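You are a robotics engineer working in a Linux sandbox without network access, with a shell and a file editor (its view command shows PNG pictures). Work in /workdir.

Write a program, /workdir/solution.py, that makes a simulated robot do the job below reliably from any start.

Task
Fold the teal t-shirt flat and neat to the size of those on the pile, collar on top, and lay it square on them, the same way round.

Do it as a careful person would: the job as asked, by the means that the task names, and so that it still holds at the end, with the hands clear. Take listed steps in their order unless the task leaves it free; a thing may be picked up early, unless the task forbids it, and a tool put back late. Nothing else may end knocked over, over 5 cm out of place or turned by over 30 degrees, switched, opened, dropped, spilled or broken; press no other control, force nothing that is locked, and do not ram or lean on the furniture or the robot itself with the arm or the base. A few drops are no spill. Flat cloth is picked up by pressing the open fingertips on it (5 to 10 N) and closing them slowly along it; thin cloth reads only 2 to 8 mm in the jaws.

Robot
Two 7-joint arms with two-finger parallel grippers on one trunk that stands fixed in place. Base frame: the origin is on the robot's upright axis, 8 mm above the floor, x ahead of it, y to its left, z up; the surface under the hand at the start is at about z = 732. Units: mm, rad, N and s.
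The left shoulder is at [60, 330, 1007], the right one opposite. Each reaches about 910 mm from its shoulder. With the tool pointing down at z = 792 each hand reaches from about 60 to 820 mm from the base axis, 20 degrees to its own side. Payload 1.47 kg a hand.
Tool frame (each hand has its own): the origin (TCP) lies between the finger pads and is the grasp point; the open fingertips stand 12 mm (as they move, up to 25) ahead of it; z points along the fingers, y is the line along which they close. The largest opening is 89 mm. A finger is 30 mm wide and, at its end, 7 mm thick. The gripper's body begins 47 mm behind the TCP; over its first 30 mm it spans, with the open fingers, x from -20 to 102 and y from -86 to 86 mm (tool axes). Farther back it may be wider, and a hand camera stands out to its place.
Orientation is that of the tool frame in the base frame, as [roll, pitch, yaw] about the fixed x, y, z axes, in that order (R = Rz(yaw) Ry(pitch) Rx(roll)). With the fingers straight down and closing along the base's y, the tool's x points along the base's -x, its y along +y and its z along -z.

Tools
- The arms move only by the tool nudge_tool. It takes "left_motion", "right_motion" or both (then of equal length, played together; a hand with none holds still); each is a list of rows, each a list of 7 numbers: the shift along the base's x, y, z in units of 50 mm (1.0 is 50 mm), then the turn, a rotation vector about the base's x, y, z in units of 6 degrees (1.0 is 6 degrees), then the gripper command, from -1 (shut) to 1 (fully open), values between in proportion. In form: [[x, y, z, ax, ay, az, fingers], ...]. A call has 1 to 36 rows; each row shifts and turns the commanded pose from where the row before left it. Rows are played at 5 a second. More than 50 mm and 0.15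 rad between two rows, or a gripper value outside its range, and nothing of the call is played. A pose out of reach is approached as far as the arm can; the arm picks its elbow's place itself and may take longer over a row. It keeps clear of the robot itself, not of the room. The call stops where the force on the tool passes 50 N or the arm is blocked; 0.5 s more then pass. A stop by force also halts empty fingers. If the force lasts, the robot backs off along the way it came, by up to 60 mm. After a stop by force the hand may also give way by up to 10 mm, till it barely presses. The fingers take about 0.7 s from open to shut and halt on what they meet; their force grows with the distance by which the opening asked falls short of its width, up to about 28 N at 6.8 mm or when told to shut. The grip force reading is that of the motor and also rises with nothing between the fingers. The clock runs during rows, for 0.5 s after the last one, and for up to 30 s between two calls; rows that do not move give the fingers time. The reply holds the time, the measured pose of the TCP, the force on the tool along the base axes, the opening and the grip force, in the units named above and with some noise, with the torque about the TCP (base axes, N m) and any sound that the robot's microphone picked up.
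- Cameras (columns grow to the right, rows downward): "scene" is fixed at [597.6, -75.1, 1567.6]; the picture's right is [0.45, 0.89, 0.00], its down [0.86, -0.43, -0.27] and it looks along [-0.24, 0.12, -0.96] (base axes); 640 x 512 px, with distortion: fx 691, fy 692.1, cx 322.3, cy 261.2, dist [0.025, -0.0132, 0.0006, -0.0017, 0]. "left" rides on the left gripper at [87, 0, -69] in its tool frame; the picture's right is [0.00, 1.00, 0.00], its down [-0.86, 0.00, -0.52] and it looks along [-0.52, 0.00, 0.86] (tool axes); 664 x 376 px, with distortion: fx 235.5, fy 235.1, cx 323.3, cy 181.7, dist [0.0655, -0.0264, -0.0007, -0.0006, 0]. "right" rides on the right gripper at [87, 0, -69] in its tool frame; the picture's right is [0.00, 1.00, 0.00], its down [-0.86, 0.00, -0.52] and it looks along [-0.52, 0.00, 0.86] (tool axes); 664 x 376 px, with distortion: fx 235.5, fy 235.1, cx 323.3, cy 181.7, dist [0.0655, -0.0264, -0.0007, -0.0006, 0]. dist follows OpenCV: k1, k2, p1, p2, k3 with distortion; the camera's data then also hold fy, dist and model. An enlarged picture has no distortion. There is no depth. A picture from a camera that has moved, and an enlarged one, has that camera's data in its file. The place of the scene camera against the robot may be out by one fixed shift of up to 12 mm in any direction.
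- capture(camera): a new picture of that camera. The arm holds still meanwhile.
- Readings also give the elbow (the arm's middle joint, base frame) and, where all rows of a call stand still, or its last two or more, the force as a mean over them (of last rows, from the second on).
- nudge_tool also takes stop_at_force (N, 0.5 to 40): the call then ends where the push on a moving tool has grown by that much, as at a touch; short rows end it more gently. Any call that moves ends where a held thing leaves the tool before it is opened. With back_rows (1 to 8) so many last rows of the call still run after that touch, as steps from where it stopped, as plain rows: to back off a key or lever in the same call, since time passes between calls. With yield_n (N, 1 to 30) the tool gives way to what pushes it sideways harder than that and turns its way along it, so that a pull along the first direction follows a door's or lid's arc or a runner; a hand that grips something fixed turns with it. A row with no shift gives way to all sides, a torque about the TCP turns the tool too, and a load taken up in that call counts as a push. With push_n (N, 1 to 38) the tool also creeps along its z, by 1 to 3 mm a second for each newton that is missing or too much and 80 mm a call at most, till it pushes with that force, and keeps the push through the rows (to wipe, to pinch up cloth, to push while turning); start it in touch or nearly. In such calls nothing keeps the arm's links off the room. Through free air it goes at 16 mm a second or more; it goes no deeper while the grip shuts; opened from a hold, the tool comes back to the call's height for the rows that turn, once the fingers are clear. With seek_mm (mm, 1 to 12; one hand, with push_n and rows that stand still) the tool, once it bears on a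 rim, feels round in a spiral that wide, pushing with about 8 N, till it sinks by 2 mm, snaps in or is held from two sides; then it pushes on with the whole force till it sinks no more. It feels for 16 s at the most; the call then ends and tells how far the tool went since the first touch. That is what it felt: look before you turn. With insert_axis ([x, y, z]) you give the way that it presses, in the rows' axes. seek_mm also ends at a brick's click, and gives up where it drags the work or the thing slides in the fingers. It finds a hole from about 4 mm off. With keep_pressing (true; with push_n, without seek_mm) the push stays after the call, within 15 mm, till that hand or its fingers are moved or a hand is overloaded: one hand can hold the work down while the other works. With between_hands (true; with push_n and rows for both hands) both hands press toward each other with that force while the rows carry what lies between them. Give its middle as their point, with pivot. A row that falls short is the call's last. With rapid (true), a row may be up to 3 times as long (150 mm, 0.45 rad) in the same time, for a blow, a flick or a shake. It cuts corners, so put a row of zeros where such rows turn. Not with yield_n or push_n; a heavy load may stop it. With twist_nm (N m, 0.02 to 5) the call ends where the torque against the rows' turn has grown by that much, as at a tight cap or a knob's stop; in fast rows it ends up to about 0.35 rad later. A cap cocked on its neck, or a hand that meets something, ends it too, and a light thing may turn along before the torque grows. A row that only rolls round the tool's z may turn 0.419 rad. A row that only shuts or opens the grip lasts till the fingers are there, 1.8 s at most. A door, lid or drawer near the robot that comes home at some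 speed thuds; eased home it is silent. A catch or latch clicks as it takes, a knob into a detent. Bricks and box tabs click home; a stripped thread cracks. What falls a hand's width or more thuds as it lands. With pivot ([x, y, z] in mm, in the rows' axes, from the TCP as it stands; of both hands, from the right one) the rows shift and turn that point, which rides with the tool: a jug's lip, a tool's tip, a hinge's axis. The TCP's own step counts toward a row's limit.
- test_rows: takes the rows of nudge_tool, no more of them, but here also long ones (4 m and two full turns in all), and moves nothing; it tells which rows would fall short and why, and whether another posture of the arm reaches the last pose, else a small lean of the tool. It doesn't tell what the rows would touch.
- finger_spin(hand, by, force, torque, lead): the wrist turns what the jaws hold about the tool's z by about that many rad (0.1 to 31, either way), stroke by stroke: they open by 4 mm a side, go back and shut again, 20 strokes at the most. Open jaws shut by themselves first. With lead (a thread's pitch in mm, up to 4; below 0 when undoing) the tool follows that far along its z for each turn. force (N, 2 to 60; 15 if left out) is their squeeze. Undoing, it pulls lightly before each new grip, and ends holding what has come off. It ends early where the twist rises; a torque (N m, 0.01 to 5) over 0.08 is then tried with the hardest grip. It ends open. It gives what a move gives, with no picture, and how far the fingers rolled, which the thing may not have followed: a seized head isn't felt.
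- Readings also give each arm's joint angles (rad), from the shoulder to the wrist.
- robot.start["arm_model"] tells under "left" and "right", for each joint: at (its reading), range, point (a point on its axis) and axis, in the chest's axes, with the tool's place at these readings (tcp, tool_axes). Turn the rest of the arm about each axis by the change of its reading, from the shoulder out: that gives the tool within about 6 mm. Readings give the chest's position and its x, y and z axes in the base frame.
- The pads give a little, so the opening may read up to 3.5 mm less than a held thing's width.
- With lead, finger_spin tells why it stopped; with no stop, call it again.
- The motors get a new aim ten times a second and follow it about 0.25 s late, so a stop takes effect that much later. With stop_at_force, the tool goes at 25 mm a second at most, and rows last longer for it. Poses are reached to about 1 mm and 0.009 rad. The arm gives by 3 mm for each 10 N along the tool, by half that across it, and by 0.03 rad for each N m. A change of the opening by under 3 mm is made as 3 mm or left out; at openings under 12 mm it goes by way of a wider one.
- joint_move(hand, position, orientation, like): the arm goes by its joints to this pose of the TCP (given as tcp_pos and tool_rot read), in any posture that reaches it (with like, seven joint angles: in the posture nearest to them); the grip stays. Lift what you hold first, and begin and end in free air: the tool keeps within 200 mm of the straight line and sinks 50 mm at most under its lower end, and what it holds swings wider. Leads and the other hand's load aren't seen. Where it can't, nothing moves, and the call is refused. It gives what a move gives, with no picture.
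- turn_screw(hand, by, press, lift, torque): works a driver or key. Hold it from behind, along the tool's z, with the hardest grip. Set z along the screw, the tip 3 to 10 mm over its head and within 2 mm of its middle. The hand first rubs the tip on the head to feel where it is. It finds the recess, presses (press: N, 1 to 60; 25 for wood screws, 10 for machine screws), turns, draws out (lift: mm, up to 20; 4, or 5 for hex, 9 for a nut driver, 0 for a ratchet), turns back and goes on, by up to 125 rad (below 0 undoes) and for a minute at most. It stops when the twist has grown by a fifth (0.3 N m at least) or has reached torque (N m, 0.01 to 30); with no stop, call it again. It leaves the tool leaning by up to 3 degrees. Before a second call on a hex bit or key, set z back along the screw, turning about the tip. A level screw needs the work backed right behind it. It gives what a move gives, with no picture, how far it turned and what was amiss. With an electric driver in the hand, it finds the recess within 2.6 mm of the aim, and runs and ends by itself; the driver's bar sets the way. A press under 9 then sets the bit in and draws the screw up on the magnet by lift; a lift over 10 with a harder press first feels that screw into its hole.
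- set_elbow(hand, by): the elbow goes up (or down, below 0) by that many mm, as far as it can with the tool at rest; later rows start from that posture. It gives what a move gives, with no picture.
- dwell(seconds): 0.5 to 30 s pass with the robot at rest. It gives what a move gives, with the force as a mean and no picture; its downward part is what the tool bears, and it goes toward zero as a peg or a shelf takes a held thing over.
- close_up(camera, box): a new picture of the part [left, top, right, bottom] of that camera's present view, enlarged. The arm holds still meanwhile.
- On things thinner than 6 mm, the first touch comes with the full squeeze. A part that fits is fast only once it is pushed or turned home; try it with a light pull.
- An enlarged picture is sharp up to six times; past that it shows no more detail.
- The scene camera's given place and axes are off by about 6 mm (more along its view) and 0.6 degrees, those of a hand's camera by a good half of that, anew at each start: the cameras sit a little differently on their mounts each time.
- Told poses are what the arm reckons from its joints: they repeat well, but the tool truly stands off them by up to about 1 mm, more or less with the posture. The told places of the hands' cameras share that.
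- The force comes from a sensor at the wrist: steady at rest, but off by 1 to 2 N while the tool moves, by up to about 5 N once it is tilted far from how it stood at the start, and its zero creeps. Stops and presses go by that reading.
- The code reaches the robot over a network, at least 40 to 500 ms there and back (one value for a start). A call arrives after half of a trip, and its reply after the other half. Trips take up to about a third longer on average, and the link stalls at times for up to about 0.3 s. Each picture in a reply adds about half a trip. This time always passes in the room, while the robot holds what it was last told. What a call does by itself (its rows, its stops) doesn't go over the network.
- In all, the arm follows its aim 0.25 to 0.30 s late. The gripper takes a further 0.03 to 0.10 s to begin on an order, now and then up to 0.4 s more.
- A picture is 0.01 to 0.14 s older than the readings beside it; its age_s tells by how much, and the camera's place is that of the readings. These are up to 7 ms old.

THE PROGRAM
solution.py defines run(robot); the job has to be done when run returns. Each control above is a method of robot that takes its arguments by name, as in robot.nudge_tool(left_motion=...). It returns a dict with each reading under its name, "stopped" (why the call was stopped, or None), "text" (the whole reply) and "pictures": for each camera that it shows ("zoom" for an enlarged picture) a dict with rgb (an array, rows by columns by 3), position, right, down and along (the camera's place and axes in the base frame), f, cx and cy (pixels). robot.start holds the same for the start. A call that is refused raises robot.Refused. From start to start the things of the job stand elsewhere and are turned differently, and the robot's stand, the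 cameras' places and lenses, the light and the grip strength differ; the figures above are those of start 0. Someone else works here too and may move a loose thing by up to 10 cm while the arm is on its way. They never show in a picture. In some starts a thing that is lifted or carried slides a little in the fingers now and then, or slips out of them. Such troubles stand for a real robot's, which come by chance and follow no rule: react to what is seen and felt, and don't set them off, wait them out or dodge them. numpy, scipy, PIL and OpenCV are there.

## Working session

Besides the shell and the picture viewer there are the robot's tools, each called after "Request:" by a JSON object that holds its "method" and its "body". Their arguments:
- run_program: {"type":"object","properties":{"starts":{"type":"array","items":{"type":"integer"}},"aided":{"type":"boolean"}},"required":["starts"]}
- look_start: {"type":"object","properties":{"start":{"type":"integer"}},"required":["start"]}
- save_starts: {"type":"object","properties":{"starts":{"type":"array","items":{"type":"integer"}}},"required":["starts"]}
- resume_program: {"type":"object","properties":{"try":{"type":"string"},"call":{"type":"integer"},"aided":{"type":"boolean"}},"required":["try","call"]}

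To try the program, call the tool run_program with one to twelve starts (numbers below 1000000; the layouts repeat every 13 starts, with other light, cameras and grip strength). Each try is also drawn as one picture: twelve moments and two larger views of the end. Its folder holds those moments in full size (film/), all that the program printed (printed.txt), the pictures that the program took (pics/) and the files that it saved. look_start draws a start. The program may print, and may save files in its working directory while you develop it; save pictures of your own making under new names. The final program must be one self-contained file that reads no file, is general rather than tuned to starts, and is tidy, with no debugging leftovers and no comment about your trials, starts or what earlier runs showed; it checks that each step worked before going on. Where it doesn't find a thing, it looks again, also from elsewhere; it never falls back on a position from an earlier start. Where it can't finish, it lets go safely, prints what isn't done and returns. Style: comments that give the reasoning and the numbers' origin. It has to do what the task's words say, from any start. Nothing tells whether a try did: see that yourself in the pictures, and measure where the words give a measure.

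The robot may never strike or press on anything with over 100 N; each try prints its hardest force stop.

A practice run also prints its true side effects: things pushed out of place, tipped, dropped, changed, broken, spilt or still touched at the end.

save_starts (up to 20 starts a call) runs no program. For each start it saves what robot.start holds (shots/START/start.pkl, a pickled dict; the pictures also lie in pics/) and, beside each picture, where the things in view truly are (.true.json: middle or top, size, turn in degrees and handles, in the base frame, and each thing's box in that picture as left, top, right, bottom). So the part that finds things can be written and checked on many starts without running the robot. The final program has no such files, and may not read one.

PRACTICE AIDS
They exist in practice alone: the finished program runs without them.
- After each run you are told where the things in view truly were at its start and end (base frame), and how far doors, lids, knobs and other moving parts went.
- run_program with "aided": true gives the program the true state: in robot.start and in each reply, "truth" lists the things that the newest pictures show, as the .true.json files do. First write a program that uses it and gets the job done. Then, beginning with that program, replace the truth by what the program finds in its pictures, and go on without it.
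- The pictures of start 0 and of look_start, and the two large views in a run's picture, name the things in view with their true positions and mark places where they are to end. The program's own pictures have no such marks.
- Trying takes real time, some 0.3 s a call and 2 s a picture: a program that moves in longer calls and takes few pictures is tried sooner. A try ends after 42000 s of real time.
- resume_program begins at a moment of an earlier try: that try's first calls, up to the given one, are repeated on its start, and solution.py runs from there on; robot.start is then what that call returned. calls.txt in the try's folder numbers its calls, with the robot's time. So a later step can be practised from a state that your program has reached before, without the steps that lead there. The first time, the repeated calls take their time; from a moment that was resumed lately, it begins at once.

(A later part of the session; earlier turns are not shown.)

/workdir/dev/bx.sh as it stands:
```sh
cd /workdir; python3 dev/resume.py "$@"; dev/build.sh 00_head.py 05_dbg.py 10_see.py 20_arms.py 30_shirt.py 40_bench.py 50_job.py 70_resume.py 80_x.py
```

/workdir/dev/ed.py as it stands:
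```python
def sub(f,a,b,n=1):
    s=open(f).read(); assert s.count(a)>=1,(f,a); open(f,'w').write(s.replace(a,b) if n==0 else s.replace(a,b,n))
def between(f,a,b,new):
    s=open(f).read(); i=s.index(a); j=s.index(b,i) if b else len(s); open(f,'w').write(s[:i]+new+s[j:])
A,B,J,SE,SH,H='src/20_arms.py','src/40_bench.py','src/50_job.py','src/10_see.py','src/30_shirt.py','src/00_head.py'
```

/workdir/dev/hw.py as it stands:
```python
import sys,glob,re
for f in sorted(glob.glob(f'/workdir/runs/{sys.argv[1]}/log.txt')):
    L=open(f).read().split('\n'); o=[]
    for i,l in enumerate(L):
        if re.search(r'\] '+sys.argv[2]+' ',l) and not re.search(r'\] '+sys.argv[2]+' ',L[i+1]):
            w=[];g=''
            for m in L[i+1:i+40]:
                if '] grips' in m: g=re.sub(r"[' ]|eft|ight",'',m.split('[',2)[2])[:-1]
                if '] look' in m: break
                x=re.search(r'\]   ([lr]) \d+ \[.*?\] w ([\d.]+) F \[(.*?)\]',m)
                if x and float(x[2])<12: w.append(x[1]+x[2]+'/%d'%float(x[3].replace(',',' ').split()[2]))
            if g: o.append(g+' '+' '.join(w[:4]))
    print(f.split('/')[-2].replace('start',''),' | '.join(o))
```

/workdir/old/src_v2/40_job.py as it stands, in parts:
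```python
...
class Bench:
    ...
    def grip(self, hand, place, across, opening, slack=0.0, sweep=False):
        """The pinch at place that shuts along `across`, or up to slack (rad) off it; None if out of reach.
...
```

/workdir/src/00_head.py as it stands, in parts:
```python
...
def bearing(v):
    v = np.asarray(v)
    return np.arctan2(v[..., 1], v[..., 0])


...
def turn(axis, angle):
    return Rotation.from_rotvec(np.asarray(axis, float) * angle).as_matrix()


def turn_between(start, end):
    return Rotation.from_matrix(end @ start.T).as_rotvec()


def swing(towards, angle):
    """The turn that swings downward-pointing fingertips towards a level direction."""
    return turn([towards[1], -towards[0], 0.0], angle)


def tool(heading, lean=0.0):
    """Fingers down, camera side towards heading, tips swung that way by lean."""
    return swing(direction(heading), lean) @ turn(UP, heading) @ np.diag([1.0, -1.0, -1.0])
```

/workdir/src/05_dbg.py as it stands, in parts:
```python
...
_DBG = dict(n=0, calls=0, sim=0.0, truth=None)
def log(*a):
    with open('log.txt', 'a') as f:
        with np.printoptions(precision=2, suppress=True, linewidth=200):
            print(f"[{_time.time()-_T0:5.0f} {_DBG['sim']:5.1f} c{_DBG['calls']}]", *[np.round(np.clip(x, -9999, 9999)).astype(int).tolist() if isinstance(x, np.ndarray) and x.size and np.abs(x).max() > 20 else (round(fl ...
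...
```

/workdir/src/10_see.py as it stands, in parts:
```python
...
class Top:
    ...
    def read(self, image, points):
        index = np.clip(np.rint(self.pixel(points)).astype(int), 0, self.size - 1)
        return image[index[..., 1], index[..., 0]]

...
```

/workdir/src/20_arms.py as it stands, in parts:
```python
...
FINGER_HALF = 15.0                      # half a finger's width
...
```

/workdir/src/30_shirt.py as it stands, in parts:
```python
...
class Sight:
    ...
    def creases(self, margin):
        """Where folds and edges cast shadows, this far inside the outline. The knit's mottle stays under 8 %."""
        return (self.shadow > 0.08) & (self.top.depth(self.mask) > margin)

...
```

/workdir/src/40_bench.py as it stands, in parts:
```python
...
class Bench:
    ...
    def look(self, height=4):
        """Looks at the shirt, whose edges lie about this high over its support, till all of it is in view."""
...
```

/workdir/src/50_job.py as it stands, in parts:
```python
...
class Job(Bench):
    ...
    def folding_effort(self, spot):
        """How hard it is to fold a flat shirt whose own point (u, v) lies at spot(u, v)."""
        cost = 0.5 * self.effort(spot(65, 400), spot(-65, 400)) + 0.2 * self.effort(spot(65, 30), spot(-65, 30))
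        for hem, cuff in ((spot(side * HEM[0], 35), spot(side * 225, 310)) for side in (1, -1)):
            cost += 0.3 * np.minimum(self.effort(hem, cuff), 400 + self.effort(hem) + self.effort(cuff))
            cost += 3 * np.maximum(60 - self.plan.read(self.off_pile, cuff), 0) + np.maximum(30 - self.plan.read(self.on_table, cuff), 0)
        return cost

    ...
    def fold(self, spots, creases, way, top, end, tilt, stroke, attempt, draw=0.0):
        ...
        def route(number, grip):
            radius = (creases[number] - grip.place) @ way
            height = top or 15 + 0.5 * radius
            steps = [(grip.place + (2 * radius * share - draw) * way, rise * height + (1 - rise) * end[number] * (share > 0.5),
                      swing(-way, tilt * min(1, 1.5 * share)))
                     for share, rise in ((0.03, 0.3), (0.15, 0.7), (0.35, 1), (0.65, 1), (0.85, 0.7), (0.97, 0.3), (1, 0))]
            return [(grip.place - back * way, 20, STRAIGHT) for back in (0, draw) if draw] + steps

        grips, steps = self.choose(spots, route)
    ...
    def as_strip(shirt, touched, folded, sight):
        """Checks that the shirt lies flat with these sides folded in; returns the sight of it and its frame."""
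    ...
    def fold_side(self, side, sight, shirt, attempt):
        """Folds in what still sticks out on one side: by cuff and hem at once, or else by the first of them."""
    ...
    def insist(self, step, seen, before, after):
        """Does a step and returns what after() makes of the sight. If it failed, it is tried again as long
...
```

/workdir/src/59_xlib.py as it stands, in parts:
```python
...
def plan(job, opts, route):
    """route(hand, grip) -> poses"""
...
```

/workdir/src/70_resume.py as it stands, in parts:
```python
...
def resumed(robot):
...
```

```bash
cd /workdir && for s in 206 211; do echo == $s; ls runs/033_start$s/ | grep '^v' | tr '\n' ' '; echo; grep -E '\] (look|grips|side |widths|lay |restart|setback)' runs/033_start$s/log.txt | cut -c1-150; done
```

```text
== 206
v01_table.jpg v02_heap.jpg v03_corners.jpg v04_corners.jpg v05_shoulders.jpg v06_shoulders.jpg v07_side1.jpg v08_side-1.jpg v09_restart.jpg v10_corners.jpg v11_corners.jpg v12_shoulders.jpg v13_bring.jpg v14_shoulders.jpg v15_side1.jpg v16_side-1.jpg v17_restart.jpg v18_corners.jpg v19_corners.jpg v20_corners.jpg v21_corners.jpg v22_shoulders.jpg v23_bring.jpg v24_shoulders.jpg v25_side1.jpg v26_side-1.jpg v27_side-1.jpg v28_half.jpg v29_spun.jpg v30_placed.jpg v31_patted.jpg 
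[   32  25.6 c15] look heap 31892.0 0.0 True
[   34  25.6 c17] grips 1.02 [('left', -57, 0, 0), ('right', -18, 0, 21)]
[   34  25.6 c17] lay [680, 249] 90.0 [-1.  0.] 224.61
[  659  50.8 c26] look corners 95548.0 0.0 True
[  662  50.8 c28] grips 1.63 [('left', 58, 0, 0), ('right', -25, 0, 0)]
[  662  50.8 c28] lay [335, 264] 90.0 [1. 0.] 228.11
[ 1006  73.4 c37] look corners 132624.0 0.0 True
[ 1008  73.4 c39] grips 1.32 [('left', -55, 0, 0), ('right', 66, 24, 24)]
[ 1008  73.4 c39] lay [665, 264] 90.0 [-1.  0.] 296.48
[ 1222  92.7 c45] look shoulders 135744.0 0.0 True
[ 1223  92.7 c47] grips 1.26 [('left', -61, 0, 0), ('right', 60, 18, 17)]
[ 1223  92.7 c47] lay [665, 264] 90.0 [-1.  0.] 302.43
[ 1380 111.5 c53] look shoulders 135972.0 0.0 True
[ 1381 111.5 c54] side [236, 297]
[ 1381 111.5 c54] side [155, 45]
[ 1381 111.5 c55] grips 0.89 [('left', -1, 0, 28), ('right', -1, 0, 18)]
[ 1531 123.9 c60] look side1 98844.0 0.0 True
[ 1532 123.9 c61] widths 4.8 426.36 [[74, 82, 83, 84, 87], [152, 155, 155, 188, 160]]
[ 1532 123.9 c61] side [-205, 343]
[ 1532 123.9 c61] side [-151, 45]
[ 1533 123.9 c63] grips 2.3 [('left', -5, 0, 28), ('right', 40, 36, 59)]
[ 1732 136.3 c68] look side-1 67916.0 0.0 True
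[ 1733 136.3 c69] widths 9.26 424.3 [[82, 89, 87, 89, 93], [-14, 74, 89, 93, 88]]
[ 1733 136.3 c69] setback the shirt no longer lies flat
[ 1733 136.3 c69] widths 9.15 422.6 [[84, 90, 87, 87, 90], [-20, 72, 90, 95, 91]]
[ 1733 136.3 c69] restart the shirt no longer lies flat
[ 1738 140.8 c75] look restart 68000.0 0.0 True
[ 1743 140.8 c77] grips 2.14 [('left', 30, 0, 0), ('right', 63, 36, 36)]
[ 1743 140.8 c77] lay [680, 249] 90.0 [-1.  0.] 372.74
[ 2347 170.1 c86] look corners 104568.0 2996.0 True
[ 2348 170.1 c88] grips 0.73 [('left', 47, 0, 0), ('right', 111, 0, 9)]
[ 2348 170.1 c88] lay [725, 174] 80.0 [-0.98  0.17] 298.8
[ 2700 191.0 c96] look corners 132528.0 0.0 True
[ 2702 191.0 c98] grips 1.9 [('left', -53, 0, 0), ('right', 5, 0, 0)]
[ 2702 191.0 c98] lay [365, 204] 110.0 [0.94 0.34] 302.63
[ 3031 211.6 c104] look shoulders 141496.0 0.0 True
[ 3033 211.6 c106] grips 0.72 [('right', 1, 6, 10)]
[ 3190 229.2 c112] look bring 127624.0 0.0 True
[ 3192 229.2 c114] grips 1.82 [('left', 73, 0, 0), ('right', 132, -6, 6)]
[ 3192 229.2 c114] lay [365, 204] 110.0 [0.94 0.34] 293.84
[ 3342 254.5 c122] look shoulders 142848.0 0.0 True
[ 3342 254.5 c123] side [241, 308]
[ 3342 254.5 c123] side [159, 45]
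[ 3344 254.5 c125] grips 1.59 [('right', 39, 29, 45), ('left', 24, 0, 28)]
[ 3410 271.8 c131] look side1 104740.0 0.0 True
[ 3411 271.8 c132] widths 3.66 424.73 [[86, 83, 85, 85, 87], [152, 155, 154, 241, 166]]
[ 3411 271.8 c132] side [-238, 303]
[ 3411 271.8 c132] side [-155, 45]
[ 3411 271.8 c133] grips 1.98 [('right', 70, -6, 23), ('left', 24, 0, 28)]
[ 3508 284.0 c138] look side-1 66100.0 0.0 True
[ 3509 284.0 c139] widths 6.17 426.66 [[85, 84, 86, 86, 87], [86, 80, 76, 69, 65]]
[ 3509 284.0 c139] setback a side is not folded as it should be
[ 3509 284.0 c139] widths 2.75 426.27 [[90, 88, 89, 88, 87], [81, 76, 73, 68, 65]]
[ 3509 284.0 c139] restart a side is not folded as it should be
[ 3514 289.2 c145] look restart 66392.0 0.0 True
[ 3515 289.2 c147] grips 0.77 [('left', 63, 0, 0), ('right', 51, 0, 9)]
[ 3515 289.2 c147] lay [680, 249] 90.0 [-1.  0.] 419.65
[ 3765 311.8 c155] look corners 44444.0 0.0 True
[ 3767 311.8 c157] grips 1.07 [('left', 60, 0, 0), ('right', 111, 0, 12)]
[ 3767 311.8 c157] lay [725, 174] 80.0 [-0.98  0.17] 270.77
[ 3983 337.8 c166] look corners 73816.0 868.0 True
[ 3985 337.8 c168] grips 1.13 [('left', 57, 0, 0), ('right', 119, 0, 17)]
[ 3985 337.8 c168] lay [725, 174] 80.0 [-0.98  0.17] 199.05
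[ 4172 365.0 c176] look corners 76284.0 0.0 True
[ 4174 365.0 c178] grips 2.31 [('left', 56, 0, 0), ('right', -60, 0, 0)]
[ 4174 365.0 c178] lay [335, 264] 90.0 [1. 0.] 186.05
[ 4316 387.8 c187] look corners 120372.0 0.0 True
[ 4318 387.8 c189] grips 2.18 [('left', -82, 0, 0), ('right', -22, 18, 17)]
[ 4318 387.8 c189] lay [365, 204] 110.0 [0.94 0.34] 286.55
[ 4482 412.1 c196] look shoulders 140568.0 0.0 True
[ 4484 412.1 c198] grips 0.9 [('right', 0, 12, 20)]
[ 4585 429.8 c204] look bring 128804.0 0.0 True
[ 4587 429.8 c207] grips 1.73 [('left', 66, 0, 0), ('right', -54, 0, 0)]
[ 4587 429.8 c207] lay [365, 204] 110.0 [0.94 0.34] 294.72
[ 4917 453.2 c214] look shoulders 143104.0 0.0 True
[ 4918 453.2 c215] side [246, 314]
[ 4918 453.2 c215] side [158, 45]
[ 4919 453.2 c217] grips 1.59 [('right', 38, 30, 45), ('left', 23, 0, 28)]
[ 5062 472.2 c223] look side1 104340.0 0.0 True
[ 5063 472.2 c224] widths 4.4 431.81 [[84, 83, 82, 85, 87], [146, 153, 156, 241, 165]]
[ 5063 472.2 c224] side [-245, 310]
[ 5063 472.2 c224] side [-147, 45]
[ 5063 472.2 c224] side [-245, 310]
[ 5063 472.2 c224] side [-208, 270]
[ 5063 472.2 c225] grips 0.31 [('left', 22, 0, 28)]
[ 5211 484.9 c230] look side-1 75304.0 0.0 True
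[ 5211 484.9 c231] widths 4.94 429.44 [[91, 89, 86, 87, 86], [98, 119, 87, 86, 86]]
[ 5211 484.9 c231] setback a side is not folded as it should be
[ 5212 484.9 c231] widths 3.55 430.5 [[91, 90, 88, 89, 89], [90, 119, 85, 84, 83]]
[ 5212 484.9 c231] side [-84, 295]
[ 5212 484.9 c231] side [-84, 295]
[ 5212 484.9 c231] side [-82, 270]
[ 5212 484.9 c231] side [-138, 53]
[ 5212 484.9 c232] grips 0.43 [('left', 21, 0, 28)]
[ 5360 496.9 c237] look side-1 71472.0 0.0 True
[ 5361 496.9 c238] widths 3.55 430.16 [[89, 88, 86, 86, 87], [81, 89, 88, 86, 86]]
[ 5363 496.9 c239] grips 1.23 [('left', 90, 0, 0), ('right', -67, -6, 18)]
[ 5636 520.0 c246] look half 36556.0 3340.0 True
[ 5777 534.6 c256] look spun 36280.0 3452.0 True
[ 5778 534.6 c258] grips 0.89 [('right', 15, 0, 14), ('left', 15, 0, 14)]
[ 5992 553.3 c265] look placed 38928.0 2584.0 True
[ 6131 574.8 c271] look patted 39852.0 2700.0 True
== 211
v01_table.jpg v02_heap.jpg v03_corners.jpg v04_corners.jpg v05_shoulders.jpg v06_side1.jpg v07_side-1.jpg v08_again.jpg v09_again.jpg v10_again.jpg v11_spun.jpg v12_placed.jpg v13_restart.jpg v14_corners.jpg v15_corners.jpg v16_shoulders.jpg v17_side1.jpg v18_again.jpg v19_again.jpg v20_half.jpg v21_spun.jpg v22_again.jpg v23_again.jpg v24_placed.jpg v25_restart.jpg v26_corners.jpg v27_corners.jpg v28_corners.jpg v29_shoulders.jpg v30_corners.jpg v31_shoulders.jpg v32_side1.jpg v33_side-1.jpg 
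[   31  25.9 c15] look heap 33248.0 0.0 True
[   35  25.9 c17] grips 0.43 [('left', -57, 0, 0), ('right', -38, 0, 0)]
[   35  25.9 c17] lay [634, 6] 90.0 [-1.  0.] 229.72
[  700  53.1 c25] look corners 101988.0 0.0 True
[  702  53.1 c27] grips 0.96 [('left', -113, 0, 0), ('right', -39, 0, 0)]
[  702  53.1 c27] lay [259, 6] 90.0 [1. 0.] 229.66
[ 1018  80.2 c36] look corners 138136.0 0.0 True
[ 1020  80.2 c38] grips 0.69 [('left', -56, 0, 0), ('right', 64, 0, 0)]
[ 1020  80.2 c38] lay [619, 6] 90.0 [-1.  0.] 300.4
[ 1223  99.3 c44] look shoulders 146144.0 0.0 True
[ 1223  99.3 c45] side [229, 304]
[ 1224  99.3 c45] side [157, 45]
[ 1224  99.3 c46] grips 0.63 [('right', -1, 0, 26), ('left', -1, 0, 28)]
[ 1322 112.1 c51] look side1 109924.0 0.0 True
[ 1323 112.1 c52] widths 1.65 433.69 [[88, 91, 88, 88, 86], [152, 154, 160, 238, 174]]
[ 1323 112.1 c52] side [-244, 313]
[ 1323 112.1 c52] side [-156, 45]
[ 1323 112.1 c53] grips 0.72 [('left', -1, 0, 24), ('right', -1, 0, 28)]
[ 1463 126.0 c58] look side-1 74676.0 0.0 True
[ 1464 126.0 c59] widths 1.82 435.67 [[89, 91, 87, 87, 85], [87, 91, 87, 87, 85]]
[ 1464 126.0 c60] grips 1.17 [('right', -91, 0, 0), ('left', 88, 0, 0)]
[ 1564 137.1 c62] setback the jaws caught too little cloth
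[ 1569 141.5 c68] look again 75088.0 0.0 True
[ 1570 141.5 c69] setback the folded shirt is not the size and shape of the others
[ 1570 141.5 c69] widths 1.86 440.91 [[91, 92, 88, 85, 86], [87, 90, 90, 89, 84]]
[ 1571 141.5 c70] grips 1.24 [('right', -90, 0, 0), ('left', 89, -6, 5)]
[ 1696 152.5 c72] setback the jaws caught too little cloth
[ 1701 156.6 c78] look again 75700.0 0.0 True
[ 1702 156.6 c79] setback the folded shirt is not the size and shape of the others
[ 1702 156.6 c79] widths 2.21 442.23 [[91, 92, 88, 85, 86], [86, 91, 90, 87, 85]]
[ 1703 156.6 c80] grips 1.35 [('right', -90, 0, 0), ('left', 89, -11, 12)]
[ 1988 171.5 c85] look again 38936.0 3048.0 True
[ 2310 191.7 c97] look spun 38688.0 2344.0 True
[ 2313 191.7 c99] grips 1.05 [('right', -14, 0, 14), ('left', -13, 5, 24)]
[ 2834 212.2 c106] look placed 38244.0 576.0 True
[ 2835 212.2 c107] setback the folded shirt is not the size and shape of the others
[ 2835 212.2 c107] restart the folded shirt is not the size and shape of the others
[ 2846 225.1 c113] look restart 38808.0 372.0 True
[ 2847 225.1 c115] grips 1.98 [('left', -31, 47, 48), ('right', -129, 0, 0)]
[ 2847 225.1 c115] lay [634, 6] 90.0 [-1.  0.] 230.47
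[ 3355 253.2 c123] look corners 65476.0 2468.0 True
[ 3356 253.2 c125] grips 0.49 [('left', 45, 0, 0), ('right', -54, 0, 0)]
[ 3356 253.2 c125] lay [694, 6] 90.0 [-1.  0.] 295.81
[ 3513 275.1 c133] look corners 123152.0 0.0 True
[ 3515 275.1 c135] grips 1.21 [('left', -10, 0, 0), ('right', 48, 0, 0)]
[ 3515 275.1 c135] lay [319, 6] 90.0 [1. 0.] 304.92
[ 3719 297.1 c141] look shoulders 145272.0 0.0 True
[ 3720 297.1 c142] side [239, 315]
[ 3720 297.1 c142] side [158, 45]
[ 3726 297.1 c158] side [239, 315]
[ 3726 297.1 c159] grips 0.09 [('left', -3, 0, 28)]
[ 3786 311.6 c164] look side1 112732.0 0.0 True
[ 3787 311.6 c165] widths 3.55 428.53 [[113, 106, 92, 90, 85], [156, 159, 161, 243, 159]]
[ 3787 311.6 c165] side [-249, 314]
[ 3787 311.6 c165] side [-157, 45]
[ 3788 311.6 c166] grips 0.84 [('right', -3, 0, 28), ('left', -3, 12, 30)]
[ 3854 325.6 c174] setback stopped in row 2 (right hand): the force on the tool passed its limit at 61 N (the readings are from after the stop); the c
[ 3869 335.7 c180] look again 112624.0 0.0 True
[ 3870 335.7 c181] widths 9.15 432.91 [[97, 94, 85, 88, 89], [172, 170, 168, 235, 179]]
[ 3870 335.7 c181] setback the shirt no longer lies flat
[ 3870 335.7 c181] widths 2.68 432.67 [[97, 94, 84, 87, 88], [171, 171, 168, 235, 180]]
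[ 3870 335.7 c181] side [-241, 321]
[ 3870 335.7 c181] side [-171, 53]
[ 3870 335.7 c182] grips 0.84 [('right', 0, 0, 28), ('left', 0, 12, 30)]
[ 3950 349.5 c187] look again 73464.0 0.0 True
[ 3951 349.5 c188] widths 2.37 433.63 [[93, 91, 82, 86, 86], [85, 87, 90, 88, 84]]
[ 3952 349.5 c189] grips 1.29 [('left', 68, 0, 0), ('right', -68, 0, 0)]
[ 4057 364.9 c194] look half 37012.0 2572.0 True
[ 4140 385.2 c205] look spun 37256.0 2472.0 True
[ 4141 385.2 c207] grips 1.31 [('right', 5, 0, 14), ('left', 5, 0, 27)]
[ 4188 394.1 c209] setback the jaws caught too little cloth
[ 4194 399.3 c215] look again 36200.0 2724.0 True
[ 4194 399.3 c216] setback the shirt is not on the pile
[ 4195 399.3 c217] grips 1.87 [('right', 0, -11, 18), ('left', 9, 17, 28)]
[ 4246 408.3 c219] setback the jaws caught too little cloth
[ 4251 413.3 c225] look again 34880.0 2676.0 True
[ 4251 413.3 c226] setback the shirt is not on the pile
[ 4252 413.3 c227] grips 1.87 [('right', 0, -11, 18), ('left', 9, 17, 28)]
[ 4464 435.9 c233] look placed 34412.0 316.0 True
[ 4465 435.9 c234] setback the folded shirt is not the size and shape of the others
[ 4465 435.9 c234] restart the folded shirt is not the size and shape of the others
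[ 4473 444.6 c240] look restart 35572.0 324.0 True
[ 4474 444.6 c242] grips 2.23 [('left', -32, 36, 36), ('right', -129, 0, 0)]
[ 4474 444.6 c242] lay [634, 6] 90.0 [-1.  0.] 238.87
[ 5123 473.2 c250] look corners 22520.0 1396.0 True
[ 5125 473.2 c252] grips 0.89 [('left', 12, 0, 0), ('right', 112, 0, 0)]
[ 5125 473.2 c252] lay [694, 6] 90.0 [-1.  0.] 162.3
[ 5537 496.8 c261] look corners 60796.0 0.0 True
[ 5539 496.8 c263] grips 1.28 [('left', 65, 0, 0), ('right', -83, 0, 0)]
[ 5539 496.8 c263] lay [259, 6] 90.0 [1. 0.] 178.01
[ 5854 529.7 c273] look corners 129120.0 2208.0 True
[ 5856 529.7 c275] grips 1.21 [('left', 36, 0, 0), ('right', -22, 0, 0)]
[ 5856 529.7 c275] lay [304, 6] 90.0 [1. 0.] 293.15
[ 6010 550.8 c282] look shoulders 117116.0 0.0 True
[ 6011 550.8 c284] grips 0.81 [('left', -58, 0, 0), ('right', 57, 0, 0)]
[ 6011 550.8 c284] lay [694, 6] 90.0 [-1.  0.] 249.35
[ 6130 571.9 c292] look corners 134424.0 0.0 True
[ 6131 571.9 c294] grips 0.95 [('left', 60, 0, 0), ('right', -61, 0, 0)]
[ 6131 571.9 c294] lay [319, 6] 90.0 [1. 0.] 300.4
[ 6294 593.2 c300] look shoulders 147536.0 0.0 True
[ 6295 593.2 c301] side [238, 307]
[ 6295 593.2 c301] side [159, 45]
[ 6296 593.2 c302] grips 0.85 [('right', 2, 0, 28), ('left', 2, 0, 27)]
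[ 6410 607.1 c307] look side1 111800.0 0.0 True
[ 6411 607.1 c308] widths 2.74 434.85 [[88, 90, 93, 92, 90], [152, 158, 162, 247, 177]]
[ 6411 607.1 c308] side [-244, 306]
[ 6411 607.1 c308] side [-157, 45]
[ 6411 607.1 c309] grips 1.69 [('left', -132, 0, 28), ('right', 1, 0, 27)]
[ 6541 622.0 c314] look side-1 69960.0 0.0 True
[ 6542 622.0 c315] widths 3.76 433.14 [[86, 86, 88, 87, 85], [87, 87, 78, 75, 67]]
[ 6542 622.0 c315] setback a side is not folded as it should be
[ 6542 622.0 c315] widths 1.63 433.23 [[86, 87, 90, 88, 86], [86, 86, 77, 74, 66]]
[ 6542 622.0 c315] restart a side is not folded as it should be
```

```bash
cd /workdir && python3 - <<'P'
import sys; sys.path.insert(0,'dev')
from ed import *
sub(J,'''            height = top or 15 + 0.5 * radius
            steps = [(grip.place + (2 * radius * share - draw) * way, rise * height + (1 - rise) * end[number] * (share > 0.5),
                      swing(-way, tilt * min(1, 1.5 * share)))
''','''            height = top or 15 + 0.5 * radius
            square = tool(bearing(grip.shut.rot[:, 0]) + bearing(way) - bearing(grip.closing))
            change = turn_between(grip.shut.rot, swing(-way, tilt) @ square) * (tilt > 0)
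            steps = [(grip.place + (2 * radius * share - draw) * way, rise * height + (1 - rise) * end[number] * (share > 0.5),
                      turn(change, min(1, 1.5 * share)))
''')
P
cat > src/80_x.py <<'P'

def run(robot):
    self = resumed(robot); partial = functools.partial
    sight = self.look(8)
    sight, shirt = self.as_strip(self.shirt, [1], [1], sight)
    _DBG['name'] = 'side'
    self.fold_side(-1, sight, shirt, 0)
    sight = self.look(8)
    try: self.as_strip(shirt, [1, -1], [1, -1], sight)
    except Setback as e: log('setback', e)
P
bash dev/bx.sh 033_start206:7 033_start206:15 033_start211:32
```

```text
033_start206 side1 call 61 time 124.2
033_start206 side1 call 132 time 272.1
033_start211 side1 call 308 time 607.6
1751 solution.py
```

Request:
{"method": "resume_program", "body": {"try": "033_start206", "call": 61}}

```text
start 206: the program crashed; ended at 148 s after 13 calls; force stops 0; side effects: none; picture: runs/035_start206/film.png
truly, at the start (base frame, mm): teal t-shirt middle [516.0, 141.0, 774.0], its own corners (two of the hem, then the upper outer ends) [[535.0, 140.0, 749.0], [486.0, 186.0, 750.0], [455.0, 214.0, 754.0], [599.0, 89.0, 749.0]], the middle of its top edge [484.0, 252.0, 750.0], 24% lying open; folded orange t-shirt middle [533.0, -142.0, 779.0], turned -79.0 degrees; folded white t-shirt middle [544.0, -131.0, 758.0], turned -81.0 degrees
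truly, at the end (base frame, mm): teal t-shirt middle [535.0, 310.0, 754.0], its own corners (two of the hem, then the upper outer ends) [[312.0, 262.0, 775.0], [326.0, 435.0, 760.0], [692.0, 450.0, 756.0], [628.0, 323.0, 769.0]], the middle of its top edge [724.0, 257.0, 750.0], 71% lying open
Traceback (most recent call last):
  File "solution.py", line 1748, in run
    self.fold_side(-1, sight, shirt, 0)
    ~~~~~~~~~~~~~~^^^^^^^^^^^^^^^^^^^^^
  File "solution.py", line 1510, in fold_side
    return self.fold(spots, creases, -out, None, ends, 0.5, 15, attempt)
           ~~~~~~~~~^^^^^^^^^^^^^^^^^^^^^^^^^^^^^^^^^^^^^^^^^^^^^^^^^^^^
  File "solution.py", line 1466, in fold
    self.pinch(grips, steps, deeper=0.5 * attempt, least=1.7)  # two layers read 2 mm; a single one slips out
    ~~~~~~~~~~^^^^^^^^^^^^^^^^^^^^^^^^^^^^^^^^^^^^^^^^^^^^^^^
  File "solution.py", line 1133, in pinch
    raise Setback("the jaws caught too little cloth")
<run_path>.Setback: the jaws caught too little cloth
```

Request:
{"method": "resume_program", "body": {"try": "033_start206", "call": 132}}

```text
start 206: the program ran to its end; ended at 285 s after 10 calls; force stops 0; side effects: none; picture: runs/036_start206/film.png
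truly, at the start (base frame, mm): teal t-shirt middle [516.0, 141.0, 774.0], its own corners (two of the hem, then the upper outer ends) [[535.0, 140.0, 749.0], [486.0, 186.0, 750.0], [455.0, 214.0, 754.0], [599.0, 89.0, 749.0]], the middle of its top edge [484.0, 252.0, 750.0], 24% lying open; folded orange t-shirt middle [533.0, -142.0, 779.0], turned -79.0 degrees; folded white t-shirt middle [544.0, -131.0, 758.0], turned -81.0 degrees
truly, at the end (base frame, mm): teal t-shirt middle [484.0, 249.0, 756.0], its own corners (two of the hem, then the upper outer ends) [[672.0, 362.0, 763.0], [694.0, 302.0, 764.0], [394.0, 234.0, 784.0], [410.0, 165.0, 770.0]], the middle of its top edge [305.0, 164.0, 750.0], 49% lying open; folded orange t-shirt middle [533.0, -142.0, 779.0], turned -79.0 degrees; folded white t-shirt middle [544.0, -131.0, 758.0], turned -81.0 degrees
```

```bash
cd /workdir; cut -c1-170 runs/035_start206/log.txt | tail -22; cut -c1-170 runs/036_start206/log.txt | tail -16; grep -A8 '1533 123.9 c63' runs/033_start206/log.txt | cut -c1-150; python3 dev/hw.py '03[0-3]_*' side | tail -20 | cut -c1-600
```

```text
[  705 130.1 c6]   l 16 [618, 448, 844] w 27.6 F [-0.1 -0.2 -0.4] q [ 0.4  0.5 -0.7  1.8  0.4  1.  -0.6] SHORT [-46, 5, 97] 0.02
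[  705 130.1 c6]   r 16 [366, 362, 880] w 31.9 F [0.  0.3 0.2] q [ 1.1  0.7  0.2  1.5 -1.2  0.7  1.6] SHORT [-11, -56, 123] 0.05
[  705 130.1 c6]    ! left hand out of reach, approached as far as the arm can: row 5 (row 5: the arm would meet the other arm; short by 11.0 mm and 0.017 rad) / right ha
[  706 131.7 c7]   r 13 [364, 365, 874] w 31.9 F [0.2 0.2 0.3] q [ 1.1  0.7  0.2  1.4 -1.2  0.7  1.7] SHORT [-12, -53, 117] 0.05
[  706 131.7 c7]   l 13 [618, 449, 843] w 27.6 F [ 0.  -0.4  0. ] q [ 0.4  0.5 -0.7  1.8  0.4  1.  -0.6] SHORT [-46, 6, 96] 0.02
[  706 131.7 c7]    ! right hand out of reach, approached as far as the arm can: row 1 (row 1: the arm would meet the other arm; short by 44.0 mm and 0.052 rad)
[  707 133.2 c8]   l 12 [619, 449, 842] w 27.6 F [ 0.  -0.1 -0.1] q [ 0.4  0.5 -0.7  1.8  0.4  1.  -0.6] SHORT [-45, 6, 95] 0.02
[  707 133.2 c8]   r 12 [367, 388, 846] w 31.9 F [0.1 0.3 0. ] q [ 1.2  0.9  0.2  1.3 -1.2  0.7  1.7] SHORT [-10, -30, 88] 0.03
[  707 133.2 c8]    ! left hand out of reach, approached as far as the arm can: row 1 (row 1: the arm would meet the other arm; short by 26.0 mm and 0.0 rad)
[  733 137.8 c9]   r 20 [376, 421, 762] w 2.5 F [-0.6  1.4  4.1] q [ 1.2  1.2  0.1  1.  -1.2  0.7  1.7]
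[  733 137.8 c9]   l 20 [667, 445, 752] w 0.8 F [-0.2  1.8  6.4] q [ 0.3  0.8 -0.6  1.6  0.5  0.9 -0.6]
[  760 141.2 c10]   l 15 [670, 494, 757] w 51.7 F [ 0.   0.1 -0.6] q [-0.4  0.8  0.2  1.5 -0.2  0.9 -0.3] SHORT [215, 45, -402] 0.75
[  760 141.2 c10]   r 15 [359, 457, 764] w 51.7 F [0.  0.4 0.4] q [ 1.3  1.3  0.1  0.7 -1.2  0.7  1.7] SHORT [-106, 333, -379] 0.47
[  760 141.2 c10]    ! right hand out of reach, approached as far as the arm can: row 6 (row 6: the arm would meet the other arm; short by 12.0 mm and 0.0 rad)
[  768 142.7 c11]   l 10 [670, 505, 778] w 59.7 F [-0.2  0.2 -0.5] q [-0.4  0.8  0.2  1.5 -0.2  1.  -0.3] SHORT [215, 56, -381] 0.75
[  768 142.7 c11]   r 10 [359, 456, 764] w 54.3 F [0.1 0.4 0.6] q [ 1.3  1.3  0.1  0.7 -1.2  0.7  1.7] SHORT [-106, 333, -380] 0.47
[  768 142.7 c11]    ! right hand out of reach, approached as far as the arm can: row 2 (row 2: the arm would meet the other arm; short by 20.0 mm and 0.052 rad)
[  777 144.4 c12]   l 9 [656, 501, 838] w 59.7 F [ 0.1  0.1 -0.4] q [-0.4  0.6  0.2  1.5 -0.1  1.  -0.3] SHORT [201, 52, -321] 0.75
[  777 144.4 c12]   r 9 [359, 457, 763] w 57.6 F [0.  0.4 0.4] q [ 1.3  1.3  0.1  0.7 -1.2  0.7  1.7] SHORT [-106, 333, -380] 0.47
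[  777 144.4 c12]    ! right hand out of reach, approached as far as the arm can: row 3 (row 3: the arm would meet the other arm; short by 60.0 mm and 0.087 rad)
[  784 147.5 c13]   l 7 [455, 450, 1157] w 88.7 F [ 0.   0.1 -0.9] q [-0.7 -0.5  0.1  2.   0.5  1.3 -0.2]
[  784 147.5 c13]   r 7 [465, 125, 1142] w 88.7 F [0.1 0.2 0.1] q [ 0.1 -0.1  0.6  1.9  0.5  0.6 -0.2]
[  815 272.1 c2] look heap 104664.0 0.0 True
[  816 272.1 c3] pile moved? 0.0 0.0
[  816 272.1 c3] widths 3.66 425.22 [[85, 84, 85, 85, 87], [151, 155, 154, 241, 165]]
[  816 272.1 c3] side [-240, 306]
[  816 272.1 c3] side [-155, 45]
[  816 272.1 c4] grips 2.0 [('right', 70, -12, 23), ('left', 24, 0, 28)]
[  836 276.7 c5]   r 17 [501, 3, 754] w 2.1 F [ 1.7 -0.5  5.8] q [ 0.5  0.7  0.3  1.7 -0.3  1.  -0.3]
[  836 276.7 c5]   l 17 [704, 194, 751] w 2.5 F [ 0.6 -1.5  4. ] q [ 0.3  0.9 -0.1  1.3  0.1  0.9  0.6]
[  866 279.9 c6]   r 13 [382, 255, 775] w 2.1 F [0.2 0.2 0. ] q [ 1.2  1.1  0.1  0.9 -0.5  1.4  1. ]
[  866 279.9 c6]   l 13 [665, 279, 759] w 2.5 F [-0.2 -0.5 -0.7] q [-0.2  0.6  0.2  1.8  0.7  0.6 -0.2]
[  891 284.4 c7]   r 16 [449, 29, 1143] w 88.7 F [-0.2  0.5  0.1] q [ 0.7 -0.4 -0.   2.2  0.3  0.6 -0.2]
[  891 284.4 c7]   l 16 [440, 357, 1156] w 88.7 F [-0.1 -0.6 -1.3] q [ 0.1 -0.7 -0.3  2.2  0.2  1.2  0.1]
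[  892 284.4 c9] look side 67380.0 0.0 True
[  893 284.4 c10] pile moved? 0.0 0.0
[  893 284.4 c10] widths 5.22 426.98 [[86, 84, 85, 84, 86], [84, 82, 78, 74, 68]]
[  893 284.4 c10] setback a side is not folded as it should be
[ 1533 123.9 c63] grips 2.3 [('left', -5, 0, 28), ('right', 40, 36, 59)]
[ 1585 129.1 c64]   l 17 [668, 445, 752] w 2.1 F [-1.1  2.   7.7] q [-0.1  0.7 -0.1  1.6  0.1  0.8 -0.3]
[ 1585 129.1 c64]   r 17 [370, 421, 760] w 4.0 F [-0.5  1.3  4.2] q [ 1.1  1.2  0.3  1.  -1.   0.6  1.2]
[ 1666 132.0 c65]   l 11 [648, 241, 774] w 2.1 F [0.1 0.  0.2] q [ 0.5  0.7 -0.3  1.6 -0.4  1.   0.5]
[ 1666 132.0 c65]   r 11 [362, 332, 771] w 4.4 F [0.3 0.5 1.4] q [ 0.9  0.8  0.3  1.7 -2.6  0.4  2.9]
[ 1730 136.3 c66]   l 16 [453, 449, 1159] w 88.7 F [ 0.7  0.  -1.2] q [ 0.  -0.6 -0.4  2.1  0.1  1.2  0.1]
[ 1730 136.3 c66]   r 16 [462, 123, 1142] w 88.7 F [ 0.6 -0.2 -0.1] q [ 0.4 -0.1  0.4  1.9  0.4  0.6 -0.2]
[ 1732 136.3 c68] look side-1 67916.0 0.0 True
[ 1733 136.3 c69] pile moved? 0.0 0.0
032_27 (r,-1,0,24),(l,-1,0,28) r2.4/6 l2.4/3 r2.4/0 l2.4/0 | (l,-1,6,28),(r,-1,0,28) l2.1/5 r2.4/5 l2.1/0 r2.4/0
032_29 (r,0,0,27),(l,0,0,28) r2.4/4 l3.2/4 r1.9/0 l3.2/1 | (l,0,0,27),(r,0,0,28) l2.7/6 r1.9/4 l2.7/0 r1.9/0 | (r,10,12,30),(l,10,0,26) r1.6/5 l2.4/5 r1.6/0 l2.4/0 | (r,9,0,28),(l,-35,29,53) r2.7/11 l1.6/4 r2.4/0 l1.6/1
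032_34 (r,13,41,55),(l,-1,18,42) r1.5/4 l2.5/4 r1.5/0 l2.5/1 | (l,-1,0,28),(r,44,35,40) l2.5/5 r2.8/4 l2.5/0 r2.8/1 | (r,13,41,55),(l,-1,24,43) r2.0/5 l2.5/5 r1.5/0 l2.5/0 | (l,-1,0,28),(r,28,35,46) l2.8/5 r2.8/4 l2.8/0 r2.8/1
032_48 (r,0,0,29),(l,0,0,28) r2.8/4 l2.4/5 r2.8/0 l2.4/0 | (l,0,6,36),(r,0,6,29) l2.4/6 r2.1/4 l2.4/0 r2.1/0 | (r,1,0,28),(l,1,0,28) r2.8/6 l3.1/5 r2.4/0 l3.1/0 | (l,1,6,35),(r,1,0,28) l3.1/6 r2.8/4 l3.1/0 r2.8/0
032_62 (r,-1,0,27),(l,-1,0,28) r3.2/6 l2.9/4 r3.2/0 l2.9/0 | (l,0,0,36),(r,0,12,30) l1.9/6 r2.9/5 l1.9/0 r2.9/0
032_7 (r,-3,6,32),(l,-3,6,29) r2.4/5 l2.8/4 r2.4/0 l2.8/0 | (l,-3,0,26),(r,-3,0,28) l2.0/5 r2.4/6 l2.0/0 r2.4/0 | (l,0,0,28) l2.4/8 l2.4/0 | (l,0,0,28) l2.4/8 l2.4/0 | (r,0,0,28),(l,-46,29,53) r2.0/7 l2.4/4 r2.0/0 l2.0/-1
032_75 (l,-10,18,33),(r,-10,0,28) l2.1/3 r3.6/9 l2.1/0 r3.1/0 | (l,-11,0,27),(r,168,0,28) l3.1/4 r2.7/6 l3.1/0 r2.7/0
032_88 (r,23,41,55) r2.4/3 r2.4/0 | (r,23,41,55) r2.4/3 r2.4/0 | (l,8,24,53),(r,38,0,28) l1.9/3 r2.7/7 l1.9/0 r2.4/2 | (r,39,0,27) r2.4/8 r2.4/1 | (r,25,35,50) r2.4/3 r2.4/0 | (r,25,35,50) r2.4/3 r2.4/0 | (l,9,18,54),(r,40,0,28) l2.7/4 r2.4/8 l2.7/0 r2.4/1
033_200 (r,0,0,26),(l,0,0,28) r3.2/5 l2.4/4 r2.7/0 l2.4/0 | (l,0,6,28),(r,0,0,28) l2.4/3 r2.4/3 l2.4/0 r2.4/0
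033_201 (l,-1,6,29),(r,-1,0,28) l2.0/3 r2.3/8 l2.0/0 r2.3/0 | (l,-1,0,27),(r,-1,0,28) l2.3/9 r2.3/4 l2.0/0 r2.0/0
033_202 (r,0,0,26),(l,0,0,28) r3.3/6 l3.7/5 r3.3/0 l3.7/0 | (l,0,6,28),(r,0,0,28) l1.9/5 r2.2/6 l1.9/0 r2.2/0
033_203 
033_204 (r,2,0,29),(l,2,0,28) r2.4/4 l2.8/4 r2.4/0 l2.8/0 | (l,2,6,32),(r,2,0,28) l2.4/4 r2.4/4 l2.4/0 r2.4/0
033_205 (r,-10,0,24),(l,-10,0,28) r1.9/5 l2.4/4 r1.9/0 l2.4/1 | (l,-11,6,34),(r,-11,6,29) l2.4/5 r1.9/4 l2.4/0 r1.9/0 | (r,-9,0,24),(l,-9,0,28) r0.0/6 l2.4/5 | (r,-9,6,27),(l,-9,0,28) r1.9/6 l3.1/5 r1.9/0 l2.9/1 | (l,-8,0,33),(r,-8,6,29) l2.4/6 r2.4/6 l2.4/1 r2.4/0 | (r,-10,0,23),(l,-10,0,28) r1.9/6 l2.4/6 r1.9/0 l2.4/1 | (l,-10,0,36),(r,-10,6,29) l2.4/4 r2.4/6 l2.4/0 r2.4/0
033_206 (l,-1,0,28),(r,-1,0,18) l2.9/5 r2.9/8 l2.9/0 r2.9/0 | (l,-5,0,28),(r,40,36,59) l2.1/7 r4.0/4 l2.1/0 r4.4/1 | (r,39,29,45),(l,24,0,28) r2.1/5 l2.5/6 r2.1/0 l2.5/0 | (r,70,-6,23),(l,24,0,28) r2.1/4 l2.9/3 r1.5/0 l2.9/0 | (r,38,30,45),(l,23,0,28) r2.5/4 l2.5/5 r2.5/0 l2.5/0 | (l,22,0,28) l2.5/5 l2.5/-1 | (l,22,0,28) l2.5/5 l2.5/-1 | (l,22,0,28) l2.5/5 l2.5/-1 | (l,21,0,28) l3.2/6 l3.2/0
033_207 (r,0,6,31),(l,0,0,28) r2.3/5 l2.3/5 r2.3/0 l2.3/0 | (l,0,0,28),(r,0,0,28) l2.3/6 r2.3/4 l2.3/0 r2.3/0
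033_208 (r,-9,0,26),(l,-9,0,28) r2.3/6 l2.3/7 r2.3/0 l2.3/0 | (l,-10,6,29),(r,-10,0,28) l3.5/6 r2.9/5 l3.5/0 r2.9/0
033_209 (r,0,0,27),(l,0,0,28) r2.7/4 l2.7/6 r2.7/0 l2.7/0 | (l,1,6,28),(r,1,0,28) l2.7/6 r2.1/4 l2.7/0 r2.1/0
033_210 
033_211 (r,-1,0,26),(l,-1,0,28) r2.8/6 l2.3/3 r2.8/0 l2.3/-1 | (l,-1,0,24),(r,-1,0,28) l2.8/5 r3.2/6 l2.8/0 r3.2/0 | (l,-3,0,28) l2.3/8 l2.3/0 | (l,-3,0,28) l2.3/8 l2.3/0 | (r,-3,0,28),(l,-3,12,30) r6.9/41 r2.1/5 | (r,0,0,28),(l,0,12,30) r2.3/9 l2.8/4 r2.3/0 l2.8/-1 | (r,2,0,28),(l,2,0,27) r2.1/6 l2.1/6 r2.1/0 l2.1/1 | (l,-132,0,28),(r,1,0,27) l2.1/3 r2.8/5 l2.1/-1 r2.8/0
```

```bash
cd /workdir && ls runs/036_start206/ && python3 - <<'P'
import cv2,numpy as np
fs=['runs/036_start206/z01_heap.jpg','runs/036_start206/z02_side.jpg','runs/033_start206/z16_side-1.jpg','runs/033_start211/z32_side1.jpg','runs/033_start211/z33_side-1.jpg','runs/033_start206/z27_side-1.jpg']
ims=[cv2.resize(cv2.imread(f),(664,376)) for f in fs]
cv2.imwrite('view/o.png',np.vstack([np.hstack(ims[:3]),np.hstack(ims[3:])]))
P
```

```text
calls.txt
film
film.png
log.txt
pics
printed.txt
s01.pkl
s02.pkl
solution.py
v01_heap.jpg
v02_side.jpg
z01_heap.jpg
z02_side.jpg
```

View /workdir/view/o.png

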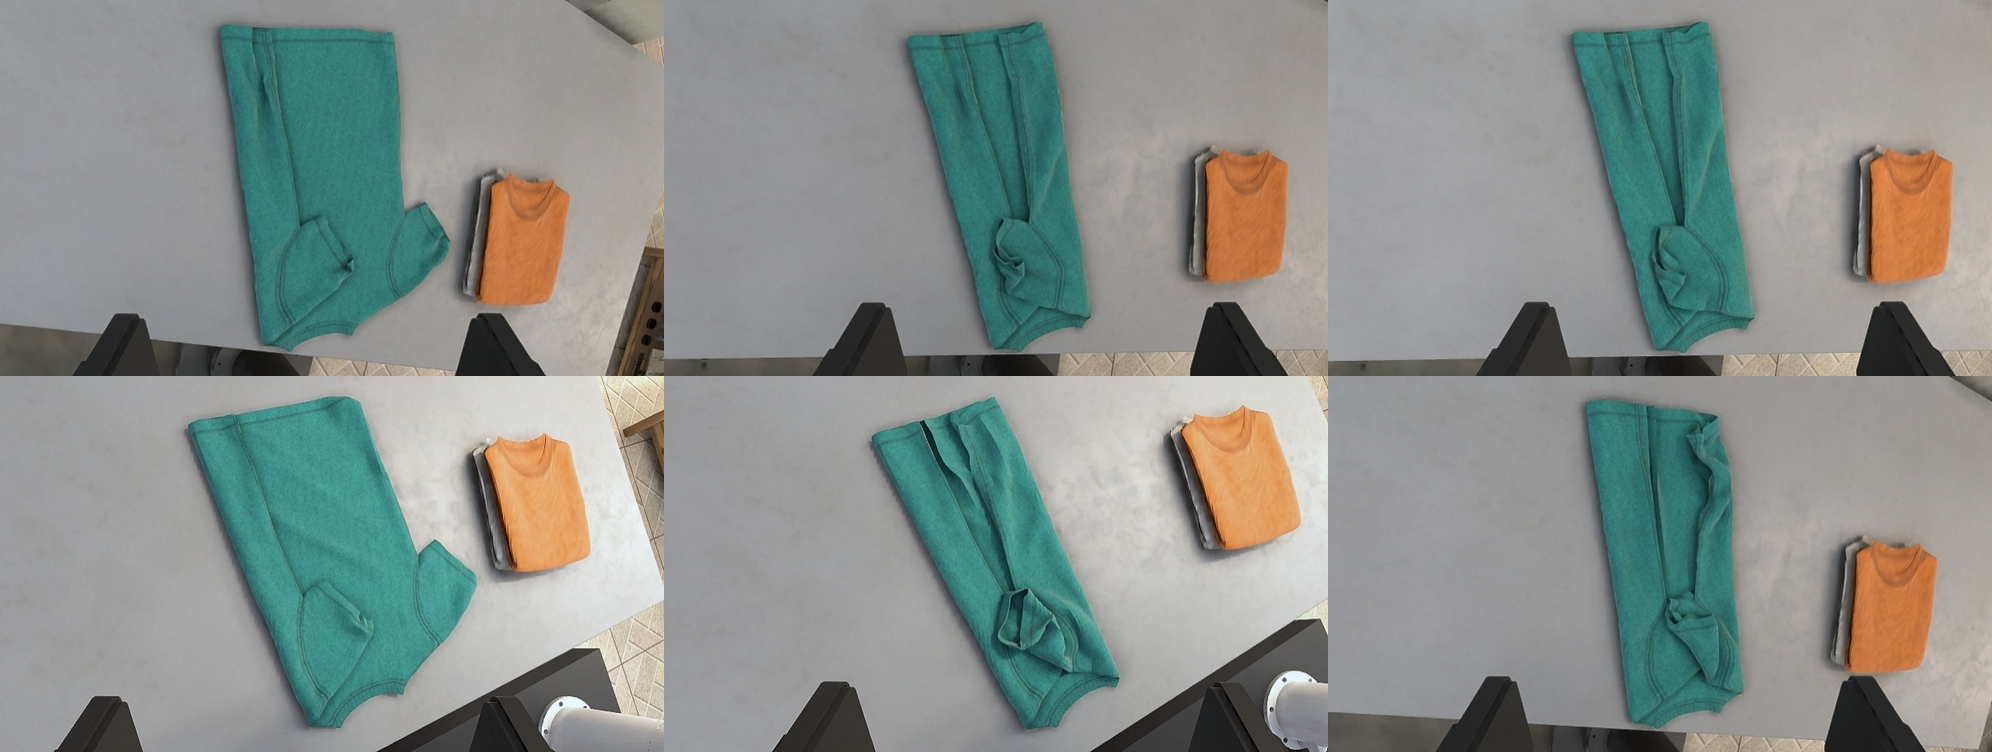

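```bash
cd /workdir && python3 dev/sf.py '03[0-2]_*' | tail -22 | cut -c1-120; python3 - <<'P'
import sys; sys.path.insert(0,'dev')
from ed import *
sub(J,'''            radius = (creases[number] - grip.place) @ way
            height = top or 15 + 0.5 * radius
            square = tool(bearing(grip.shut.rot[:, 0]) + bearing(way) - bearing(grip.closing))
''','''            skew = (bearing(way) - bearing(grip.closing)) * (tilt > 0)
            radius = (creases[number] - grip.place) @ way - FINGER_HALF * abs(np.sin(skew))
            height = top or 15 + 0.5 * radius
            square = tool(bearing(grip.shut.rot[:, 0]) + skew)
''')
sub(J,"3 * np.maximum(60 - self.plan.read(self.off_pile, cuff), 0)","np.maximum(100 - self.plan.read(self.off_pile, cuff), 0) ** 2 / 50")
P
cat > src/80_x.py <<'P'

def run(robot):
    self = resumed(robot); partial = functools.partial
    sight = self.look(8)
    sight, shirt = self.as_strip(self.shirt, [1], [1], sight)
    _DBG['name'] = 'side'
    touched = partial(self.as_strip, shirt, [1, -1])
    try: self.insist(partial(self.fold_side, -1), (sight, shirt), partial(touched, [1]), partial(touched, [1, -1]))
    except Setback as e: log('setback', e)
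P
bash dev/bx.sh 033_start206:7 033_start206:15 033_start211:32
```

```text
032_34 N1 cuff236 off[13,-1] lean[41,24] end[55,43] [93,92,89,88,89]
032_34 N1 cuff247 off[13,-1] lean[41,18] end[55,42] [77,82,82,85,89]
032_34 N2 cuff213 off[-1,28] lean[0,35] end[28,46] [80,86,90,91,87]
032_88 F2 cuff158 off[-31,0] lean[18,0] end[54,28] [88,90,86,101,72]
032_101 F2 cuff153 off[-32,-1] lean[18,0] end[52,28] [89,90,91,115,81]
032_88 F2 cuff154 off[-32,-2] lean[24,0] end[53,28] [83,89,90,112,74]
032_34 N2 cuff233 off[-1,44] lean[0,35] end[28,40] [16,66,89,90,86]
032_29 N2 cuff213 off[-1,-45] lean[0,29] end[28,53] [100,94,89,84,80]
032_7 N2 cuff246 off[0,-46] lean[0,29] end[28,53] [98,92,87,88,85]
19 [88. 89. 88. 87. 87.] [3.8 4.2 4.4 3.6 4.7] [80 80 78 78 77] [93 94 95 94 97]
032_62 F1 cuff227 off[-1,-1] lean[0,0] end[27,28] [81,81,80,78,77]
033_start206 side1 call 61 time 124.2
033_start206 side1 call 132 time 272.1
033_start211 side1 call 308 time 607.6
1751 solution.py
```

Request:
{"method": "resume_program", "body": {"try": "033_start206", "call": 132}}

```text
start 206: the program ran to its end; ended at 299 s after 20 calls; force stops 0; side effects: none; picture: runs/037_start206/film.png
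truly, at the start (base frame, mm): teal t-shirt middle [516.0, 141.0, 774.0], its own corners (two of the hem, then the upper outer ends) [[535.0, 140.0, 749.0], [486.0, 186.0, 750.0], [455.0, 214.0, 754.0], [599.0, 89.0, 749.0]], the middle of its top edge [484.0, 252.0, 750.0], 24% lying open; folded orange t-shirt middle [533.0, -142.0, 779.0], turned -79.0 degrees; folded white t-shirt middle [544.0, -131.0, 758.0], turned -81.0 degrees
truly, at the end (base frame, mm): teal t-shirt middle [490.0, 239.0, 756.0], its own corners (two of the hem, then the upper outer ends) [[683.0, 351.0, 759.0], [703.0, 287.0, 770.0], [380.0, 234.0, 783.0], [406.0, 179.0, 764.0]], the middle of its top edge [306.0, 166.0, 750.0], 52% lying open; folded orange t-shirt middle [533.0, -142.0, 779.0], turned -79.0 degrees; folded white t-shirt middle [544.0, -131.0, 758.0], turned -81.0 degrees
```

Request:
{"method": "resume_program", "body": {"try": "033_start206", "call": 61}}

```text
start 206: the program ran to its end; ended at 153 s after 22 calls; force stops 0; side effects: none; picture: runs/038_start206/film.png
truly, at the start (base frame, mm): teal t-shirt middle [516.0, 141.0, 774.0], its own corners (two of the hem, then the upper outer ends) [[535.0, 140.0, 749.0], [486.0, 186.0, 750.0], [455.0, 214.0, 754.0], [599.0, 89.0, 749.0]], the middle of its top edge [484.0, 252.0, 750.0], 24% lying open; folded orange t-shirt middle [533.0, -142.0, 779.0], turned -79.0 degrees; folded white t-shirt middle [544.0, -131.0, 758.0], turned -81.0 degrees
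truly, at the end (base frame, mm): teal t-shirt middle [523.0, 270.0, 758.0], its own corners (two of the hem, then the upper outer ends) [[308.0, 214.0, 774.0], [319.0, 337.0, 761.0], [652.0, 255.0, 762.0], [607.0, 306.0, 770.0]], the middle of its top edge [717.0, 271.0, 750.0], 49% lying open
```

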